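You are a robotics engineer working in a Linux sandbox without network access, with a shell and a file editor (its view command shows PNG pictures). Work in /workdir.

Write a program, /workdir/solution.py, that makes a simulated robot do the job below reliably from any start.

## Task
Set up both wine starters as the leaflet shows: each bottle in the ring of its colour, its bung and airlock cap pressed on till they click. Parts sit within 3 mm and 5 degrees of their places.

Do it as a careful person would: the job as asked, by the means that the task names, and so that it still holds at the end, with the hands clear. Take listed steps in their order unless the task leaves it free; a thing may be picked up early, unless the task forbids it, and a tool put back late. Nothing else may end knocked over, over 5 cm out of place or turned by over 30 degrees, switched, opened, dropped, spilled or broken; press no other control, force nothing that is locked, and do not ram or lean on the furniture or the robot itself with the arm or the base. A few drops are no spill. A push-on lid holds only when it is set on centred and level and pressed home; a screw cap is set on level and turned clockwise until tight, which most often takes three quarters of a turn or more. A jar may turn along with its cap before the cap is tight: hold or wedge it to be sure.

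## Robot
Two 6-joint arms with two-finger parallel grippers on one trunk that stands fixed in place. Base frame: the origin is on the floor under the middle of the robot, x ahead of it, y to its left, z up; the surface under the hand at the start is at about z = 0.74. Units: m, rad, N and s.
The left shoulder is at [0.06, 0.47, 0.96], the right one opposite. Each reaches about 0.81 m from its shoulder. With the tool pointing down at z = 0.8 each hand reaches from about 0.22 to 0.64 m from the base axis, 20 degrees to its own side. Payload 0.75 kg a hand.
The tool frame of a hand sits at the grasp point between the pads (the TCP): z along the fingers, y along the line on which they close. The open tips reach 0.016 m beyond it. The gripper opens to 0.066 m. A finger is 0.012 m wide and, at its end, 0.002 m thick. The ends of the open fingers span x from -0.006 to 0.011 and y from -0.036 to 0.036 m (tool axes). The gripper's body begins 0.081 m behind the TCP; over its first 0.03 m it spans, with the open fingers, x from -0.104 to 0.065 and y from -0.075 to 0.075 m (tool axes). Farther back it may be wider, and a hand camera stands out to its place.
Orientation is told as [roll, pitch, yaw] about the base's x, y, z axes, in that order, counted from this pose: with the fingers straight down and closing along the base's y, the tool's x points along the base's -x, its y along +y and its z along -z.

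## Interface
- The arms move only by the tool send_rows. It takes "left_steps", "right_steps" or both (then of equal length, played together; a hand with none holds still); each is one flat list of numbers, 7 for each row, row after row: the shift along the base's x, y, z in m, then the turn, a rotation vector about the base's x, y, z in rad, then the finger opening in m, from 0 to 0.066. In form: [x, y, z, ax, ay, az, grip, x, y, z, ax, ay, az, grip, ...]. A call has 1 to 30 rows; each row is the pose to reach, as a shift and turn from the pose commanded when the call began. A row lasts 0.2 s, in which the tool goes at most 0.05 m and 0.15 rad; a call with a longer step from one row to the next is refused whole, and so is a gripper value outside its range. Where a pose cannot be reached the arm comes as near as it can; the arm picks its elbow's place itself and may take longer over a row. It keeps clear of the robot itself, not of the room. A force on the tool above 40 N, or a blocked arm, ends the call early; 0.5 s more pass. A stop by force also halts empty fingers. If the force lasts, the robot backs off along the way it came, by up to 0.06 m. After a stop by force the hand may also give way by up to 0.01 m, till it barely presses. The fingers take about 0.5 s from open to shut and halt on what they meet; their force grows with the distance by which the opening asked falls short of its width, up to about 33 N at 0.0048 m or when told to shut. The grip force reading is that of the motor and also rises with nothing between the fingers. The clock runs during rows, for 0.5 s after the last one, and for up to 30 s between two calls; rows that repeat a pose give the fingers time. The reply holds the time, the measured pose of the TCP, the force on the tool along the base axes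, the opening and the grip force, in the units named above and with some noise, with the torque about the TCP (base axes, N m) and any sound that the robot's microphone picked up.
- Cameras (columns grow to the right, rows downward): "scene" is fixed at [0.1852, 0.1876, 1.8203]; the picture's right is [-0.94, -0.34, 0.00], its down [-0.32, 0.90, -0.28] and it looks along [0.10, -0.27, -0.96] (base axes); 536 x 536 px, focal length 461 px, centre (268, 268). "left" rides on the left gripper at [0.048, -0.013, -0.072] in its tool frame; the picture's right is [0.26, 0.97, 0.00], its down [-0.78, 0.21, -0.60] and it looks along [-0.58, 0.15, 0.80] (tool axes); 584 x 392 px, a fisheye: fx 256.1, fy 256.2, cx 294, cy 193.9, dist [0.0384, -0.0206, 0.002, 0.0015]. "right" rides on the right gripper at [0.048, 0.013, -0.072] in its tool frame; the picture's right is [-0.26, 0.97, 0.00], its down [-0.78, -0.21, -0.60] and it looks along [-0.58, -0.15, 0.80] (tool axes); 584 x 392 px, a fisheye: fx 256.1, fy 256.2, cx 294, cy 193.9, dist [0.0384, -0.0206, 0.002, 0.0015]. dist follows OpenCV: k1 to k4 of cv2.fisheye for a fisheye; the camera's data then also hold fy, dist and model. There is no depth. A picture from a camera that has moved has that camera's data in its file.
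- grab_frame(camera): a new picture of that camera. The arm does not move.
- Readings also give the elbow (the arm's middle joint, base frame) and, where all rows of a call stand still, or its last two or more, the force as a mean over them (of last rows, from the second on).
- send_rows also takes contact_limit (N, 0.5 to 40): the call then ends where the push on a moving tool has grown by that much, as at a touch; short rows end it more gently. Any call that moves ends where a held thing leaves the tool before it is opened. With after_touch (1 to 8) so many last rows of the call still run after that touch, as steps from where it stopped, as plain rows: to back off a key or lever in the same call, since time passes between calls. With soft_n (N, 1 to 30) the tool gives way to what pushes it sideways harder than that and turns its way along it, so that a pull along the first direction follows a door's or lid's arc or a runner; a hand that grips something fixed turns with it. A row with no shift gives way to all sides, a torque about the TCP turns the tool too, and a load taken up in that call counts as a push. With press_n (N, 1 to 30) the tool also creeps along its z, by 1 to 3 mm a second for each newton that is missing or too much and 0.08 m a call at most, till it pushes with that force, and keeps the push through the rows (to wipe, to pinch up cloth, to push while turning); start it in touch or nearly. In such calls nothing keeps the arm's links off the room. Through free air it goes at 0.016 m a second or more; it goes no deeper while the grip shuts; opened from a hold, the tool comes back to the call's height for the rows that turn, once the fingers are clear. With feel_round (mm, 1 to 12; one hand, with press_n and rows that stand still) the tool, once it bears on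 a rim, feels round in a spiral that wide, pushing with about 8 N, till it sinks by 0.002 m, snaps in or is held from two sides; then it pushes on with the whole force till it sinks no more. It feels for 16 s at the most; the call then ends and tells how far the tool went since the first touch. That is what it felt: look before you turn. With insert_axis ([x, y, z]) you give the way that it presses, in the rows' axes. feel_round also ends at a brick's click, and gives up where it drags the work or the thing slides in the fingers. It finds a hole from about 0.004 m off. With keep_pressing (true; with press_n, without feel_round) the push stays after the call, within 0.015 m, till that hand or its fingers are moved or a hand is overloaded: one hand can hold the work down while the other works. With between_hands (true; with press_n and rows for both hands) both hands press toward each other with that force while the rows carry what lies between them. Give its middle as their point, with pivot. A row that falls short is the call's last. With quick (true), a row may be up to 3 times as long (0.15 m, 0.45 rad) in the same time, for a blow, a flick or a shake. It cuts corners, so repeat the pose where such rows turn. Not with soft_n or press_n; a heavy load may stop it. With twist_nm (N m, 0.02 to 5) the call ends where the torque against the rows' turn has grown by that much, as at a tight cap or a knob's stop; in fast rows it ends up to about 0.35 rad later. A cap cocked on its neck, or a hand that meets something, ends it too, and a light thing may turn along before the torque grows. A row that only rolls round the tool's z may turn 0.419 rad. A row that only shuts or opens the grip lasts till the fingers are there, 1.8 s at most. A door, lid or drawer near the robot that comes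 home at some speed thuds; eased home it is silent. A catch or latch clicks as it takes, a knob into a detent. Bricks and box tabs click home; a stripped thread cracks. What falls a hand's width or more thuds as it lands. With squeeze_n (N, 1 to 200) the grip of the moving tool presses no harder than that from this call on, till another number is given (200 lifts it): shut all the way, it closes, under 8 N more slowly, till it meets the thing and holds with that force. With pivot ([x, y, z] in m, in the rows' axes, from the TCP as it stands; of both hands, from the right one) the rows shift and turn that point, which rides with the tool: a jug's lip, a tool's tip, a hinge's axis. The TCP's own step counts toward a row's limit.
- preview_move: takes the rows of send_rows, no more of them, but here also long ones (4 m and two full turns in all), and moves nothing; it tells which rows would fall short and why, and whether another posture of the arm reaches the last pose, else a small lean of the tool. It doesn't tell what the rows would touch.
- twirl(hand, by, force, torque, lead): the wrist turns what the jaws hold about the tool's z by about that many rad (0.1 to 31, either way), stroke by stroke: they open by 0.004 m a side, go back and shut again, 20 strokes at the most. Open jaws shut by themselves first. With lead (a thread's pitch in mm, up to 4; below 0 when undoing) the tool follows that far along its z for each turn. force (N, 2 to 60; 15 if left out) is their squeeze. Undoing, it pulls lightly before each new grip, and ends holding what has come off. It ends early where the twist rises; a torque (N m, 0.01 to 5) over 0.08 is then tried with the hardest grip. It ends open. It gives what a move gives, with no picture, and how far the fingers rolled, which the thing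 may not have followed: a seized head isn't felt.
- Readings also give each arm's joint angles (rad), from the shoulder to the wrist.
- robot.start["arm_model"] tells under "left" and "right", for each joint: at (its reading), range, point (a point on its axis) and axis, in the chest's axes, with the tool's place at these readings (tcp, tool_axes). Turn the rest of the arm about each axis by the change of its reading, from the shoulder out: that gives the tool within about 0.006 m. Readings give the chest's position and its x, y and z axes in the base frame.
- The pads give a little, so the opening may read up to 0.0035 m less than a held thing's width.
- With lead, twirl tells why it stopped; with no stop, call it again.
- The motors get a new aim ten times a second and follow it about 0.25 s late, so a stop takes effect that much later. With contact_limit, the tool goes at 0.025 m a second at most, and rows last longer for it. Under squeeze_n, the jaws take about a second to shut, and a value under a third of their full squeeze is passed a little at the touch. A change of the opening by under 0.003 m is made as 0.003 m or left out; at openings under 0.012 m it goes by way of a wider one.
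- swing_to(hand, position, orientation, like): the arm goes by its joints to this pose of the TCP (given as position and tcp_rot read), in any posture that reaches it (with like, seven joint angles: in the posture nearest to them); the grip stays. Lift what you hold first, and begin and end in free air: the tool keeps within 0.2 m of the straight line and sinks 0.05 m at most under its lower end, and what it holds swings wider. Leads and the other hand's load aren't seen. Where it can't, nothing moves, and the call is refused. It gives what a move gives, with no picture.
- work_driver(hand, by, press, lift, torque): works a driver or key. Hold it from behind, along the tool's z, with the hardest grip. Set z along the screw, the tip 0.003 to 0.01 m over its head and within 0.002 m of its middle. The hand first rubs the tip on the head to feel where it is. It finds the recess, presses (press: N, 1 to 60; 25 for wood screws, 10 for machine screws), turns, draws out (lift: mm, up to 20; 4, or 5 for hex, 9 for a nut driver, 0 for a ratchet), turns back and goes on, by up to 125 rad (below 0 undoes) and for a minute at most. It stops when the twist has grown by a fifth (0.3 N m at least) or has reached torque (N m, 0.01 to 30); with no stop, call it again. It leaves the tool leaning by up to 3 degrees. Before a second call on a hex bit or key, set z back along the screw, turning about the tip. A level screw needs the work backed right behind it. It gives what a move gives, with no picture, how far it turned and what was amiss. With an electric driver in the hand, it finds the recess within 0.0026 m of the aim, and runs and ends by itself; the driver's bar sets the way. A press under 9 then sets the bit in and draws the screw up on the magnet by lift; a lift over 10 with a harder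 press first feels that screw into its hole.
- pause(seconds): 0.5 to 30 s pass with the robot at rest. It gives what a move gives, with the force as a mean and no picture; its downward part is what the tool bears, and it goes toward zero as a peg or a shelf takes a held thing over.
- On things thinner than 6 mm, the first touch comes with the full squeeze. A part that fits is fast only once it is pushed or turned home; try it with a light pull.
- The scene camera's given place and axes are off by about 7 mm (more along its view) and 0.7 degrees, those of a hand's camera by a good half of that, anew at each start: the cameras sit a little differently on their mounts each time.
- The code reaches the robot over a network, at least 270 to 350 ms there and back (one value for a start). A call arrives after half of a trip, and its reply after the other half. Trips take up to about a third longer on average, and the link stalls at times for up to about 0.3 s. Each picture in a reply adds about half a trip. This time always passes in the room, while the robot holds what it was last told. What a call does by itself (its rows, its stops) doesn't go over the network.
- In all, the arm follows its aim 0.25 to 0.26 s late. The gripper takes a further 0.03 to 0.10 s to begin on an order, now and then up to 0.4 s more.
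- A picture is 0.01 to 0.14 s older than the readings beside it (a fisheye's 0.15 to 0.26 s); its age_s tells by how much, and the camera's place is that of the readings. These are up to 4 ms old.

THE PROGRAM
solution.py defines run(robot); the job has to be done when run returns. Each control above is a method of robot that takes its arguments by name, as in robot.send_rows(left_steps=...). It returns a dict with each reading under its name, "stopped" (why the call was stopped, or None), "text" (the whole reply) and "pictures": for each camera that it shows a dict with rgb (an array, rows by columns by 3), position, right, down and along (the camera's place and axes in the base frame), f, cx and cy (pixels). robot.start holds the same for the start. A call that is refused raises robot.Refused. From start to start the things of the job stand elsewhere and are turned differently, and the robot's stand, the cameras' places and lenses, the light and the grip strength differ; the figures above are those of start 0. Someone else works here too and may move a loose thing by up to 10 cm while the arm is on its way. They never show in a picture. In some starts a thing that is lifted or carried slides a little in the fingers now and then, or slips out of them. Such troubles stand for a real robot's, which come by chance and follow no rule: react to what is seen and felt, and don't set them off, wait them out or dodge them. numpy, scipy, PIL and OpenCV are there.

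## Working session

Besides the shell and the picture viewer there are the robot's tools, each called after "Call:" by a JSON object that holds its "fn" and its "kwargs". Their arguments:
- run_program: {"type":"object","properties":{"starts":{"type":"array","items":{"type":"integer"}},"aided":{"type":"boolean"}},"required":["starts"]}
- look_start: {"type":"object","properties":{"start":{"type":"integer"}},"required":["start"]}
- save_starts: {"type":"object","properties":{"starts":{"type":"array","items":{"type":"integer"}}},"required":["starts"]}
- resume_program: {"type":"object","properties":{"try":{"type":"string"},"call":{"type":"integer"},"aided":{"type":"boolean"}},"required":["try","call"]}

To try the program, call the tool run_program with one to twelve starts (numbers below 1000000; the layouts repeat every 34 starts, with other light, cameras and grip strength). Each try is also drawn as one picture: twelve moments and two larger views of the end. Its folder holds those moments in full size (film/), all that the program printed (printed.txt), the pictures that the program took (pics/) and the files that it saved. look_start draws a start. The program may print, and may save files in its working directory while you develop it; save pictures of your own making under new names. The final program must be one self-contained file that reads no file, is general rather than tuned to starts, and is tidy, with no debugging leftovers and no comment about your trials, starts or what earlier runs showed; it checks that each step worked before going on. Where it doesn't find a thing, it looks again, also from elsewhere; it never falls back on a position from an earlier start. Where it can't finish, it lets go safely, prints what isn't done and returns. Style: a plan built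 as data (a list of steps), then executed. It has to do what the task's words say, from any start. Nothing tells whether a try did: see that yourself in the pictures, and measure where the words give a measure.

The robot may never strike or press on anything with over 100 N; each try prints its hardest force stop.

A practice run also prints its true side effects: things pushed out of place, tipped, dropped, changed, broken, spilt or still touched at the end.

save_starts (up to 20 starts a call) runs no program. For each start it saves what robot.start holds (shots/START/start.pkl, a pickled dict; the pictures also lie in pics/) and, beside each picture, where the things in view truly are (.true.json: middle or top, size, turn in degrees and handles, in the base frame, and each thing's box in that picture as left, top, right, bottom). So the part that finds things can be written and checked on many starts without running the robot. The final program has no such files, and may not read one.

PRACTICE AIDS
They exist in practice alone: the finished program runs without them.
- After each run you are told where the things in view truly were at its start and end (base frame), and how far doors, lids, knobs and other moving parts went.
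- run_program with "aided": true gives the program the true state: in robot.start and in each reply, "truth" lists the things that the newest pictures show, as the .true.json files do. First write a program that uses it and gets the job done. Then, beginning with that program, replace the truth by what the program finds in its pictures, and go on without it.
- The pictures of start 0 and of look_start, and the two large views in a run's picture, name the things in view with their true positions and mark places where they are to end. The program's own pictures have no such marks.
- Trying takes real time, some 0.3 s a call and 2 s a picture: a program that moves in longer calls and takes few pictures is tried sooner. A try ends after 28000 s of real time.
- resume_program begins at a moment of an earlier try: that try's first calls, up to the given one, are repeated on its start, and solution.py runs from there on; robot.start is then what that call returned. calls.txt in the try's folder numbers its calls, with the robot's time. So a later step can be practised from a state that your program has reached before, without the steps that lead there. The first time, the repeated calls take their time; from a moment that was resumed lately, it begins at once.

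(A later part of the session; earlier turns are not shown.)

```bash
cd /workdir/dev; cat rec.py ed.py lab.py fv.py fv2.py sv.py ft.py x7.py; ls; ls ../runs
```

```text
# ---- development recorder (not part of the final program)
import pickle as _pickle, copy as _copy, time as _time
np.set_printoptions(precision=1, suppress=True, linewidth=200)
_LOG, _TXT, _NOW = [], open('trace.txt', 'w'), [0.0]
def _say(*a):
    print(f'[{len(_LOG) - 1} {_NOW[0]:.0f}s]', *a, file=_TXT, flush=True)
class _Recorder:
    def __init__(self, robot):
        self._r = robot; self.start = robot.start; self.Refused = robot.Refused
        _LOG.append(dict(name='start', reply=dict(robot.start)))
    def __getattr__(self, name):
        def call(**kw):
            try: reply = getattr(self._r, name)(**kw)
            except self.Refused as e:
                _LOG.append(dict(name=name, kw=kw, refused=str(e))); _say('REFUSED', name, e); raise
            keep = dict(reply); keep.pop('text', None)
            if keep.get('pictures'): keep['pictures'] = {c: dict(p, rgb=cv2.imencode('.png', np.asarray(p['rgb'], np.uint8))[1]) for c, p in keep['pictures'].items()}
            _LOG.append(dict(name=name, kw=kw, reply=keep)); _NOW[0] = reply.get('time_s', _NOW[0])
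            odd = {k: v for k, v in reply.items() if not k.startswith(('left_', 'right_', 'chest', 'truth', 'pictures', 'text', 'time_s', 'stops so', 'taken', 'head pan')) and 'allow a turn' not in k and v is not None}
            if odd and name != 'preview_move': _say('   !!', str(odd)[:260])
            return reply
        return call
def _plain(t): return (t.name, t.pose.p.copy(), t.pose.R.copy())
def _wrap(owner, name, before=None, after=None):
    get = owner.get if isinstance(owner, dict) else lambda n, d=None: getattr(owner, n, d)
    f = get(name, None)
    if f is None: return
    def g(*a, **k):
        if before: before(*a, **k)
        try: r = f(*a, **k)
        except Trouble as e:
            if not getattr(e, 'told', 0): _say('TROUBLE in', name, ':', e); e.told = 1
            raise
        if after: after(r, *a, **k)
        return r
    if isinstance(owner, dict): owner[name] = g
    else: setattr(owner, name, g)
_G = globals()
def _tag(views, *a, **k):
    for i, v in enumerate(views): v.index = len(_LOG) - len(views) + i
_wrap(Robot, 'look', after=_tag)
_FITS, _QUIET = [], [0]
def _after_fit(r, free, views, others=(), *a, **k):
    if _QUIET[0]: return
    things = list(dict.fromkeys(b for g, _ in free for b in g if isinstance(b, Thing)))
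    _FITS.append(dict(things=[_plain(t) for t in things], others=[_plain(t) for t in others if t not in things and isinstance(t, Thing)],
                      views=[(v.index, v.pose.p.copy(), v.pose.R.copy(), [(b.pose.p, b.pose.R, b.faces) for b in v.fingers], v.arm.balance) for v in views]))
    _say('    fit', len(_FITS) - 1, ' '.join(f"{t.name}:" + '/'.join(f'{showing(t, [v], others):.1f}' for v in views) for t in things))
_wrap(_G, 'fit', after=_after_fit)
def _q1(*a, **k): _QUIET[0] = 1; _say('survey')
def _q0(r, w, *a, **k):
    _QUIET[0] = 0
    _say('stock', ' '.join(f"{t.name}{(t.pose.p * 1e3).round().astype(int).tolist()}" + ('' if t.pose.axis[2] > .99 else f'z{t.pose.axis[2]:.2f}') for t in w.world.things).replace(', ', ','))
    _LOG[-1]['calibration'] = [(a.errors, a.mount.p, a.mount.R, a.balance) for a in w.arms]
_wrap(Worker, 'survey', _q1, _q0)
def _hand(arm):
    h = arm.held.pose; g = h.inverse() @ PAD * 1e3
    return f'pad-on-part h{g[2]:.1f} r{norm(g[:2]):.1f} tilt{np.degrees(angle_between((arm.pose() @ h).axis, UP)):.1f} gap{arm.gap * 1e3:.1f}'
def _pos(s): 
    return f'{s.position() * 1e3} ang{np.degrees(angle_between((s.arm.pose() @ s.arm.held.pose).axis, (s.target or s.seat.pose).axis)):.1f}'
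_wrap(Worker, 'grasp', lambda w, hold, part: _say('PICK', part.name, hold.arm.side, f'cost {hold.cost:.1f} pitch {np.degrees(angle_between(-hold.tool.axis, part.pose.axis)):.0f}', part.pose.p * 1e3))
_wrap(Worker, 'find_again', after=lambda r, w, arm, part, *a: _say('  found', part.pose.p * 1e3, f'tilt{np.degrees(angle_between(part.pose.axis, UP)):.1f}'))
_wrap(Worker, 'check_hold', after=lambda r, w, arm: _say('  hold', _hand(arm)))
_wrap(Seating, 'measure', lambda s, *a, **k: _say('  before ', _pos(s)) if s.arm.held else 0, lambda r, s, *a, **k: _say('  measure', _pos(s), _hand(s.arm), f'seat tilt{np.degrees(angle_between(s.seat.pose.axis, UP)):.1f}', 'offset', s.offset.p * 1e3) if s.arm.held else 0)
_SEAT = [None]
for _n in ('approach', 'enter', 'finish', 'press'):
    _wrap(Lowering if _n == 'press' else Seating, _n, lambda s, *a, _n=_n, **k: (_SEAT.__setitem__(0, s), _say(' ', _n)), lambda r, s, *a, **k: _SEAT.__setitem__(0, None))
def _after_step(r, arm, goal, point):
    s = _SEAT[0]
    if s and s.arm.held: _say('      step', _pos(s), f'load {arm.payload:.0f} fz {arm.force[2]:.0f} gap {arm.gap * 1e3:.1f}')
    else: _say('      step miss', arm.miss(goal, point)[:3] * 1e3)
_wrap(Arm, 'step', after=_after_step)
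for _n in ('let_go', 'watch', 'seat', 'set_down', 'withdraw', 'choose', 'rise', 'put_away', 'reseat', 'accept', 'tour'): _wrap(Worker, _n, lambda *a, _n=_n, **k: _say(' ', _n))
_wrap(Worker, 'advance'); _wrap(Worker, 'conclude')
def _home(part, seat):
    m = home_pose(part.name, seat).inverse() @ part.pose
    _say('  home?', part.name, (m @ (part.height / 2 * UP) - part.height / 2 * UP) * 1e3, f'tilt{np.degrees(angle_between(m.axis, UP)):.1f}')
_wrap(_G, 'at_home', _home); _wrap(Seating, 'inspect')
_wrap(Worker, 'choose', after=lambda r, *a: _say('  move cost', f'{r.cost:.1f}', 'seats' if r.seats else f'RELAY to {r.target.p * 1e3}'))
_run = run
def run(robot):
    try: _run(_Recorder(robot))
    finally:
        _LOG[0]['fits'] = _FITS; _pickle.dump(_LOG, open('log.pkl', 'wb')); _say('end; cpu', round(_time.process_time()))
import glob
def P(n): return glob.glob(f'/workdir/src/{n}*.py')[0] if not n.startswith('/') else n
def sub(n, old, new):
    s=open(P(n)).read(); assert s.count(old)==1,(n,s.count(old),old); open(P(n),'w').write(s.replace(old,new))
def between(n, a, b, new):
    s=open(P(n)).read(); i=s.index(a); j=s.index(b,i) if b else len(s); open(P(n),'w').write(s[:i]+new+s[j:])
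"""offline access to recorded runs"""
import sys,pickle,glob,numpy as np,cv2,time
sys.path.insert(0,'/workdir/dev')
from mont import mont
np.set_printoptions(precision=2,suppress=True,linewidth=200)
import types
S=types.ModuleType('S'); sys.modules['S']=S
for f in sorted(glob.glob('/workdir/src/*.py')): exec(compile(open(f).read(),f,'exec'),S.__dict__)
def load(run):
    L=pickle.load(open(glob.glob(f'/workdir/runs/{run}/log.pkl')[0],'rb'))
    for e in L[1:]:
        for p in (e.get('reply',{}).get('pictures') or {}).values(): p['rgb']=cv2.imdecode(p['rgb'],1)
    return L
class Fake:
    class Refused(Exception): pass
    def __init__(s,L): s.start=L[0]['reply']
def views(run):
    L=load(run); robot=S.Robot(Fake(L)); V=[]; truth={}
    for i,e in enumerate(L):
        r=e.get('reply') or {}
        if 'left_position' in r: robot.take_in(r)
        for t in r.get('truth') or []:
            if not any(u['name']==t['name'] and np.linalg.norm(np.subtract(u['centre'],t['centre']))<.01 for u in truth.values()): truth[len(truth)]=t
        if e['name']=='grab_frame' and e['kw']['camera'] in('left','right'):
            c=e['kw']['camera']; a=robot.arms[c=='right']; v=S.View(r['pictures'][c],a); v.index=i; v.truth=r.get('truth'); v.raw=r['pictures'][c]['rgb']; V.append(v)
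    return robot,V,list(truth.values()),L
def bgr(v): return np.ascontiguousarray(v.raw[:,:,::-1])
SURVEYS=['012_start25','012_start3']+[f'013_start{i}' for i in(0,6,7,8,20,23,29,31)]
def draw(v,things,others=(),z=3,crop=None,half=60,gain=1.):
    """overlay of outlines; crop around a 3-D point"""
    im=np.clip(v.raw[:,:,::-1]*v.arm.balance[::-1]*gain,0,255).astype(np.uint8); o=np.zeros(2)
    if crop is not None:
        c=v.project(np.array(crop,float)); o=np.round(c-half); im=cv2.getRectSubPix(im,(2*half,2*half),tuple(map(float,o+half-.5)))
    im=cv2.resize(im,None,fx=z,fy=z,interpolation=cv2.INTER_CUBIC)
    for t in things:
        O=S.Outline(t,v,others)
        if not len(O): continue
        w,g=O.edges(1.5)
        for p,a,b in zip(O.pixels,w,g):
            cv2.circle(im,tuple(np.round(((p-o+.5)*z-.5)*16).astype(int)),int(16*max(1,z/3)),(0,255,0) if b>.3 and abs(a)<1.1 else (255,0,255),-1,cv2.LINE_AA,4)
    return im
def true_things(truth):
    out=[]
    for t in truth:
        n={'bored bung':'bung','airlock':'airlock','airlock bell':'bell','airlock cap':'cap','plum starter bottle':'plum bottle','apple starter bottle':'apple bottle'}.get(t['name']); c=np.array(t['centre'])
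        if n:
            th=S.Thing(n,S.Pose(c)); th.pose=S.Pose(c-[0,0,th.height/2]); th.tilt=t['tilt']; out.append(th)
        if t['name']=='bottle board':
            a=np.radians(t['yaw']); d=np.array([np.cos(a),np.sin(a),0])*.07; c=np.r_[c[:2],.754]+np.array([-np.sin(a),np.cos(a),0])*.004
            out+=[S.Thing('purple ring',S.Pose(c-d)),S.Thing('yellow ring',S.Pose(c+d))]
    return out
def calibrated(run):
    robot,V,truth,L=views(run); T=true_things(truth)
    for a,(e,p,R,b) in zip(robot.arms,pickle.load(open(f'/workdir/dev/c_{run}.pkl','rb'))): a.errors=e; a.mount=S.Pose(p,R); a.balance=b
    for v in V: v.place()
    return robot,V,T,truth
"""fv.py run fit-numbers... : overlays of recorded fits"""
from lab import *
class A: pass
def rebuild(L,i):
    F=L[0]['fits'][i]; mk=lambda t:S.Thing(t[0],S.Pose(t[1],t[2])); T=list(map(mk,F['things'])); O=list(map(mk,F['others'])); V=[]
    for idx,p,R,fb,bal in F['views']:
        e=L[idx]; pic=e['reply']['pictures'][e['kw']['camera']]
        if pic['rgb'].ndim<3: pic['rgb']=cv2.imdecode(pic['rgb'],1)
        v=S.View.__new__(S.View); v.arm=A(); v.arm.balance=bal; v.focal=np.array([pic['f'],pic['fy']]); v.centre=np.array([pic['cx'],pic['cy']]); v.lens=np.r_[pic['dist'][::-1],1]
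        v.raw=pic['rgb']; v.rgb=cv2.GaussianBlur(np.asarray(pic['rgb'],np.float32)/255,(0,0),.7); v.pose=S.Pose(p,R); v.fingers=[S.Block(S.Pose(a,b),c) for a,b,c in fb]; v.truth=e['reply'].get('truth'); v.index=idx; V.append(v)
    return T,O,V
def rawload(run): return pickle.load(open(glob.glob(f'/workdir/runs/{run}*/log.pkl')[0],'rb'))
def tile(v,T,O,size=400,plain=False,zoom=1.):
    pts=np.vstack([t.pose@t.surface for t in T]); px=v.project(pts); ok=v.covers(px); 
    if ok.sum()>3: px=px[ok]
    c=(px.max(0)+px.min(0))/2; half=int(max((px.max(0)-px.min(0)).max()/2/zoom+12,25)); z=size/(2*half)
    ray=v.rays(c[None])[0]
    im=draw(v,[] if plain else T,O+T,z=z,crop=v.pose.p+.1*ray,half=half); im=cv2.resize(im,(size,size))
    if v.pose.R[2,1]>0: im=np.ascontiguousarray(im[::-1,::-1])
    return im
if __name__=='__main__':
    L=rawload(sys.argv[1]); ims=[]
    for a in sys.argv[2:]:
        plain='p' in a; top='t' in a; i=int(a.strip('pt')); T,O,V=rebuild(L,i)
        for v in V:
            im=tile(v,T,O,plain=plain) if not top else None
            if top:
                im=tile(v,T[:1],O+T[1:],plain=plain,zoom=.6) if plain else None
                if im is None:
                    pts=T[0].pose.p; half=int(np.clip(0.045/S.norm(pts-v.pose.p)*256,25,150)); im=cv2.resize(draw(v,T,O+T,z=200/half,crop=pts,half=half),(400,400))
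                    if v.pose.R[2,1]>0: im=np.ascontiguousarray(im[::-1,::-1])
            cv2.putText(im,f'{a} #{v.index}',(4,16),0,.55,(255,255,0),1); ims.append(im)
    n=4 if len(ims)>6 else min(3,len(ims)); ims+=[0*ims[0]]*(-len(ims)%n)
    cv2.imwrite('/workdir/v/m.png',np.vstack([np.hstack(ims[i:i+n]) for i in range(0,len(ims),n)]))
"""fv2.py run:fit[p] ... : tiles centred on the first thing, half-size in mm by env H"""
from fv import *
import os
H=float(os.environ.get('H',50))*1e-3; ims=[]; cache={}
for a in sys.argv[1:]:
    run,f=a.split(':')
    if run not in cache: cache={run:rawload(run)}
    L=cache[run]; T,O,V=rebuild(L,int(f.strip('p')))
    for v in V:
        c=T[0].middle; half=int(np.clip(H/S.norm(c-v.pose.p)*256,20,190))
        im=cv2.resize(draw(v,[] if 'p' in f else T,[t for t in O+T if not(T[0].name=='bell' and t.name=='airlock')],z=200/half,crop=c,half=half),(400,400))
        if v.pose.R[2,1]>0: im=np.ascontiguousarray(im[::-1,::-1])
        cv2.putText(im,f'{a} #{v.index}',(4,16),0,.5,(255,255,0),1); ims.append(im)
n=4 if len(ims)>3 else len(ims); ims+=[0*ims[0]]*(-len(ims)%n)
cv2.imwrite('/workdir/v/m.png',np.vstack([np.hstack(ims[i:i+n]) for i in range(0,len(ims),n)]))
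"""recorded tours: tours(run) -> robot, list of (views, truth)"""
from lab import *
def tours(run):
    L=pickle.load(open(glob.glob(f'/workdir/runs/{run}*/log.pkl')[0],'rb')); robot=S.Robot(Fake(L)); out=[]
    cal=[e['calibration'] for e in L if 'calibration' in e]
    if cal:
        for a,(e,p,R,b) in zip(robot.arms,cal[0]): a.errors=e; a.mount=S.Pose(p,R); a.balance=b
    import re
    txt=open(glob.glob(f'/workdir/runs/{run}*/trace.txt')[0]).read().splitlines(); marks=[(int(re.match(r'\[(\d+)',l).group(1)),l) for l in txt if l.startswith('[')]
    spans=[(a[0],next(b[0] for b in marks[k+1:] if '!!' not in b[1])) for k,a in enumerate(marks) if a[1].endswith(' tour')]
    out=[[] for _ in spans]
    for i,e in enumerate(L):
        r=e.get('reply') or {}
        if 'left_position' in r: robot.take_in(r)
        for k,(a,b) in enumerate(spans):
            if a<i<=b and e['name']=='grab_frame':
                c=e['kw']['camera']; p=r['pictures'][c]; p['rgb']=cv2.imdecode(p['rgb'],1); v=S.View(p,robot.arms[c=='right']); v.index=i; v.truth=r.get('truth'); v.raw=p['rgb']; out[k].append(v)
    return robot,out
if __name__=='__main__':
    robot,TT=tours(sys.argv[1])
    for V in TT[1:]:
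        table=S.TableMap(V); print(len(V))
        for c in('purple','yellow'):
            sc=S.ring_score(table.layer(c,.027)); P=S.summits(sc,.05,3)
            for p in P:
                p=p+.014*S.UP; near=S.nearest_views(p,V); s,t=S.identify(c+' ring',p,near,[])
                print('  ',c,p*1e3,round(float(sc[np.argmin(abs(S.MAP_X-p[0])),np.argmin(abs(S.MAP_Y-p[1]))]),2),round(s,2),t and t.pose.p*1e3)
    V=TT[1]; table=S.TableMap(V)
    ims=[cv2.resize(np.uint8(np.clip(x,0,1)*255)[::-1,::-1],None,fx=1.6,fy=1.6) for c in('purple','yellow') for x in(table.layer(c,.027),S.ring_score(table.layer(c,.027))*2)]
    top=np.vstack([np.hstack(ims[:2]),np.hstack(ims[2:])]); p=np.array([.45,-.04,.8]); near=S.nearest_views(p,V)[:4]
    row=np.hstack([cv2.resize(draw(v,[],z=1.5,crop=p,half=110),(top.shape[1]//4,)*2) for v in near])
    cv2.imwrite('/workdir/v/m.png',np.vstack([cv2.cvtColor(top,cv2.COLOR_GRAY2BGR)[:,:row.shape[1]],row]))
"""robustness of single-thing fits on recorded views"""
from fv import *
RUNS=['015_start1','015_start2','016_start1','016_start2','017_start1','017_start2']
def cases(runs=RUNS):
    out=[]
    for r in runs:
        L=rawload(r)
        for i in range(len(L[0]['fits'])):
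            T,O,V=rebuild(L,i)
            for k,v in enumerate(V):
                for t in T:
                    if len(S.Outline(t,v,O+T))>30: out.append((r,i,k,t,O+[u for u in T if u is not t],v))
        del L
    return out
def test(C,names,n=4,verbose=False):
    rnd=np.random.default_rng(1); res={}
    for r,i,k,t,O,v in C:
        if not any(a in t.name for a in names): continue
        ps=[];ss=[]
        for j in range(n):
            u=S.replace(t); M=S.freedom([.0025]*3,[.015,.015,0],t.pose@[0,0,t.height*.8]); S.move([u],M@rnd.standard_normal(5)*1.3)
            S.locate(u,M,[v],O); ps.append(v.project(u.pose@[0,0,t.height*.9])); ss.append(S.support(u,[v],O))
        ps=np.array(ps); spread=S.norm(ps-np.median(ps,0)).max()
        res.setdefault((t.name,k),[]).append((np.median(ss),min(ss),spread))
        if verbose and (spread>1.5): print('   ',r,i,k,t.name,np.round(ss,2),round(spread,1))
    for key,a in sorted(res.items()):
        a=np.array(a); print(key,len(a),'support med %.2f p10 %.2f min %.2f'%(np.median(a[:,0]),np.percentile(a[:,0],10),a[:,1].min()),'spread med %.2f bad %d'%(np.median(a[:,2]),(a[:,2]>1.5).sum()))
if __name__=='__main__':
    C=cases(); print(len(C)); t0=time.time()
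    test(C,sys.argv[1:] or ['bottle','bung','airlock','ring'],verbose=True); print(time.time()-t0)
from lab import *
for run in (sys.argv[1:] or SURVEYS):
    robot,V,truth,L=views(run); T=true_things(truth); t=time.time()
    vs=V[:8]+V[10:18]
    S.calibrate(robot.arms,vs); t1=time.time()-t
    W=S.World().take_stock(vs)
    pickle.dump([(a.errors,a.mount.p,a.mount.R,a.balance) for a in robot.arms],open(f'/workdir/dev/c_{run}.pkl','wb'))
    pickle.dump(W,open(f'/workdir/dev/w_{run}.pkl','wb'))
    print(run,len(W.things),len(W.furniture),' '.join(f"{w.name[:4]}:{min(S.norm(w.middle-u.middle) for u in T if u.name==w.name)*1e3:.0f}/{S.support(w,S.nearest_views(w.pose.p,vs),W.things):.2f}"+('' if w.pose.axis[2]>.99 else f'/z{w.pose.axis[2]:.2f}') for w in W.things),round(t1,1),round(time.time()-t,1))
an1.py
an2.py
an3.py
arm1.py
base0.py
c_012_start25.pkl
c_012_start3.pkl
c_013_start0.pkl
c_013_start20.pkl
c_013_start23.pkl
c_013_start29.pkl
c_013_start31.pkl
c_013_start6.pkl
c_013_start7.pkl
c_013_start8.pkl
cal1.py
cal2.py
cal2_007_start19_left.pkl
cal2_007_start19_right.pkl
cal2_007_start24_left.pkl
cal2_007_start24_right.pkl
cal2_007_start42_left.pkl
cal2_007_start42_right.pkl
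cal3.py
cal_007_start19.pkl
cal_007_start24.pkl
cal_007_start42.pkl
dims.py
dims2.py
dims3.py
dyn1.py
dyn2.py
dyn3.py
dyn4.py
ed.py
fing.py
fr.py
fr2.py
ft.py
ft2.py
ft3.py
fv.py
fv2.py
kin0.py
lab.py
lay.py
load.py
mont.py
o1.txt
o2.txt
p1.py
poses.py
rec.py
sag.py
show.py
si.pkl
sv.py
t_survey.py
vis0.py
w_012_start25.pkl
w_012_start3.pkl
w_013_start0.pkl
w_013_start20.pkl
w_013_start23.pkl
w_013_start29.pkl
w_013_start31.pkl
w_013_start6.pkl
w_013_start7.pkl
w_013_start8.pkl
x1.py
x10.py
x11.py
x12.py
x13.py
x2.py
x3.py
x4.py
x5.py
x6.py
x7.py
x8.py
x9.py
zoom.py
002_start1
004_start12
005_start24
006_start24
007_start19
007_start24
007_start42
008_start19
009_start24
010_start24
011_start24
012_start0
012_start25
012_start3
013_start0
013_start20
013_start23
013_start29
013_start31
013_start6
013_start7
013_start8
014_start1
015_start1
015_start2
016_start1
016_start2
017_start1
017_start2
018_start2
019_start0
019_start1
019_start2
```

```bash
cd /workdir; grep -v 'before\|step miss' runs/019_start1/trace.txt | grep -n -m1 -A75 'PICK bell' | cut -c1-170; ls runs/019_start1 runs/019_start1/film | head -40; ls shots | head -50
```

```text
282:[474 846s] PICK bell left cost 0.3 pitch 44 [288.7 -17.1 740.5]
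283-[480 861s]     fit 55 bell:1.6
284-[480 861s]   found [292.3 -16.4 741.9] tilt0.5
285-[483 865s]     fit 56 bell:1.6
286-[483 865s]   found [292.9 -16.6 742.1] tilt0.7
287-[486 869s]     fit 57 bell:1.3
288-[486 869s]   found [292.7 -16.3 742.2] tilt0.5
289-[490 875s]     fit 58 bell:1.4
290-[490 875s]   hold pad-on-part h27.3 r0.3 tilt0.5 gap21.8
291-[493 880s]     fit 59 bell:1.3
292-[493 880s]   hold pad-on-part h26.2 r1.5 tilt5.5 gap21.8
293-[493 880s]   seat
294-[496 894s]   watch
295-[497 899s]   approach
296-[500 900s]     fit 60 bell:1.5/0.1 plum bottle:0.0/2.3 bung:0.0/1.5 airlock:1.3/1.6
297-[500 900s]   measure [ -1.7  -7.1 113.6] ang7.5 pad-on-part h27.7 r0.5 tilt6.9 gap21.8 seat tilt0.6 offset [-5.4 -3.3  2.2]
298-[504 906s]     fit 61 bell:0.7/0.8 plum bottle:0.0/2.2 bung:0.0/1.4 airlock:0.9/1.5
299-[504 906s]   measure [ 5.5 -1.9 89.2] ang1.4 pad-on-part h29.1 r2.9 tilt0.7 gap21.8 seat tilt0.7 offset [-3.6 -1.7  0.8]
300-[504 906s]   enter
301-[505 908s]       step [ 1.5  0.1 80.1] ang0.3 load 0 fz 1 gap 21.8
302-[506 910s]       step [-0.2 -0.1 80. ] ang0.3 load 0 fz -1 gap 21.8
303-[509 911s]     fit 62 bell:1.0/1.3 plum bottle:0.0/2.2 bung:0.1/1.5 airlock:1.0/1.5
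304-[509 911s]   measure [-0.3  0.1 79. ] ang3.8 pad-on-part h28.1 r1.9 tilt4.0 gap21.8 seat tilt0.6 offset [-0.2 -0.7  1.8]
305-[510 914s]       step [ 0.3  0.  82.8] ang3.0 load 0 fz 2 gap 21.8
306-[511 915s]       step [-0.1 -0.7 83.2] ang2.9 load 0 fz 2 gap 21.8
307-[512 916s]       step [-0.1 -0.6 81.6] ang2.7 load 0 fz 3 gap 21.8
308-[513 917s]       step [-0.2 -0.5 81.8] ang2.7 load 0 fz 1 gap 21.8
309-[514 918s]       step [ 0.  -0.6 82.7] ang2.5 load 0 fz 3 gap 21.8
310-[515 920s]       step [-0.3 -0.3 82.7] ang2.5 load 0 fz 1 gap 21.8
311-[516 921s]       step [ 0.  -0.6 82.8] ang2.3 load 0 fz 2 gap 21.8
312-[517 922s]       step [-0.2 -0.3 82.5] ang2.2 load 0 fz 3 gap 21.8
313-[518 924s]       step [-0.1  0.3 79.7] ang2.1 load 0 fz 0 gap 21.8
314-[519 925s]       step [ 0.  -0.1 79. ] ang2.0 load 0 fz 4 gap 21.8
315-[520 926s]       step [ 1.3  1.  75.8] ang2.0 load 0 fz 4 gap 21.8
316-[521 927s]       step [-0.8 -1.2 73.5] ang1.9 load 0 fz 4 gap 21.8
317-[521 927s]   finish
318-[525 931s]     fit 63 bell:1.5/0.7 plum bottle:0.1/2.2 bung:0.7/1.7 airlock:1.3/1.5
319-[525 931s]   measure [ 0.6  1.7 61.2] ang1.3 pad-on-part h28.4 r4.7 tilt1.5 gap21.8 seat tilt0.2 offset [-3.3 -0.9  0.5]
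320-[526 934s]       step [-0.6  0.6 60.1] ang1.2 load 0 fz 5 gap 21.8
321-[527 935s]       step [ 0.2  0.9 59.9] ang1.1 load 0 fz -1 gap 21.8
322-[528 936s]       step [-1.5 -1.2 60.3] ang0.9 load 0 fz -0 gap 21.8
323-[529 938s]       step [-0.8 -1.2 61. ] ang0.8 load 0 fz 1 gap 21.8
324-[530 939s]       step [-0.  -0.3 61. ] ang0.8 load 0 fz 0 gap 21.8
325-[530 939s]   let_go
326-[536 946s]     fit 64 bell:0.3/0.5 plum bottle:1.4/2.2 bung:1.1/1.1 airlock:1.0/1.8
327-[536 946s] TROUBLE in inspect : the bell does not sit right on the airlock
328-[536 946s] survey
329-[536 946s]   withdraw
330-[538 958s]   tour
331-[585 1041s]   tour
332-[629 1142s] stock purple ring[544,31,755] plum bottle[543,31,753] yellow ring[496,-101,755] apple bottle[498,-101,753] bung[496,-101,895] airlock[496,-101,900] bell[2
333-[629 1142s]   choose
334-[629 1142s] TROUBLE in choose : no bung is in sight and in reach
335-[629 1142s] survey
336-[629 1142s]   withdraw
337-[629 1142s]   tour
338-[673 1249s]   tour
339-[714 1356s] stock purple ring[545,31,754] plum bottle[545,32,753] yellow ring[496,-101,756] apple bottle[497,-101,753] bell[270,-78,740] bell[692,188,751]z-0.01 cap[6
340-[714 1356s]   choose
341-[714 1356s] TROUBLE in choose : no bung is in sight and in reach
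342-[714 1356s] survey
343-[714 1356s]   withdraw
344-[714 1356s]   tour
345-[755 1456s]   tour
346-[799 1561s] stock purple ring[545,31,754] plum bottle[544,30,753] yellow ring[496,-101,755] apple bottle[497,-100,753] bell[270,-78,741] bell[692,188,750]z-0.03 cap[6
347-[799 1561s]   choose
348-[799 1561s] TROUBLE in choose : no bung is in sight and in reach
349-[799 1561s] survey
350-[799 1561s]   withdraw
351-[799 1561s]   tour
352-[840 1659s]   tour
353-[878 1748s] stock purple ring[545,31,755] plum bottle[545,33,753] yellow ring[496,-101,755] apple bottle[499,-102,753] bell[270,-78,741] bell[688,188,755]z-0.26 cap[2
354-[878 1748s]   choose
355-[878 1748s] TROUBLE in choose : no bung is in sight and in reach
356-[878 1748s] survey
357-[878 1748s]   withdraw
runs/019_start1:
calls.txt
film
film.png
log.pkl
pics
printed.txt
solution.py
trace.txt

runs/019_start1/film:
00_0s.png
01_50s.png
02_138s.png
03_220s.png
04_339s.png
05_663s.png
06_823s.png
07_1130s.png
08_1422s.png
09_1772s.png
10_2428s.png
11_2566s.png
0
1
10
11
12
13
14
15
16
17
18
19
2
20
21
22
23
24
25
26
27
28
29
3
30
31
32
33
4
5
6
7
8
9
```

```bash
cd /workdir; cat shots/0/pics/*scene.true.json 2>/dev/null | head -c 3500 || ls shots/0 shots/0/*
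```

```text
{"time_s": 0.0, "things": [{"name": "bottle board", "centre": [0.399, -0.058, 0.756], "size": [0.27, 0.12, 0.032], "yaw": 28.0, "tilt": 0, "foot_top_z": [0.74, 0.772], "box": [165, 242, 283, 306]}, {"name": "plum starter bottle", "centre": [0.449, 0.349, 0.819], "size": [0.068, 0.068, 0.158], "yaw": 39.0, "tilt": 0, "foot_top_z": [0.74, 0.898], "box": [101, 418, 150, 456]}, {"name": "airlock", "centre": [0.286, -0.234, 0.779], "size": [0.035, 0.035, 0.078], "yaw": -111.0, "tilt": 0, "foot_top_z": [0.74, 0.818], "box": [285, 206, 301, 228]}, {"name": "airlock bell", "centre": [0.464, 0.117, 0.755], "size": [0.022, 0.022, 0.03], "yaw": 177.0, "tilt": 0, "foot_top_z": [0.74, 0.77], "box": [163, 327, 175, 338]}, {"name": "apple starter bottle", "centre": [0.409, 0.231, 0.819], "size": [0.068, 0.068, 0.158], "yaw": -175.0, "tilt": 0, "foot_top_z": [0.74, 0.898], "box": [147, 371, 188, 405]}, {"name": "airlock", "centre": [0.464, -0.456, 0.758], "size": [0.035, 0.035, 0.078], "yaw": 16.0, "tilt": 90, "foot_top_z": [0.733, 0.782], "box": [248, 111, 263, 141]}, {"name": "airlock bell", "centre": [0.345, -0.317, 0.755], "size": [0.022, 0.022, 0.03], "yaw": -178.0, "tilt": 0, "foot_top_z": [0.74, 0.77], "box": [276, 181, 285, 194]}, {"name": "bored bung", "centre": [0.233, 0.11, 0.754], "size": [0.039, 0.037, 0.029], "yaw": 120.0, "tilt": 0, "foot_top_z": [0.74, 0.769], "box": [256, 355, 273, 373]}, {"name": "airlock cap", "centre": [0.269, -0.4, 0.746], "size": [0.043, 0.043, 0.012], "yaw": -110.0, "tilt": 0, "foot_top_z": [0.74, 0.752], "box": [311, 162, 328, 179]}, {"name": "bored bung", "centre": [0.606, 0.184, 0.754], "size": [0.039, 0.037, 0.029], "yaw": 100.0, "tilt": 0, "foot_top_z": [0.74, 0.769], "box": [91, 329, 110, 347]}, {"name": "airlock cap", "centre":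 [0.625, -0.126, 0.746], "size": [0.043, 0.043, 0.012], "yaw": 101.0, "tilt": 0, "foot_top_z": [0.74, 0.752], "box": [140, 211, 159, 229]}, {"name": "drilled block", "centre": [0.45, -0.309, 0.754], "size": [0.12, 0.056, 0.028], "yaw": -76.0, "tilt": 0, "foot_top_z": [0.74, 0.768], "box": [227, 153, 254, 202]}]}
```

```bash
cd /workdir/dev; python3 fv2.py 019_start1:61p 019_start1:63p 019_start1:64p 019_start1:64
```

```text
(no output)
```

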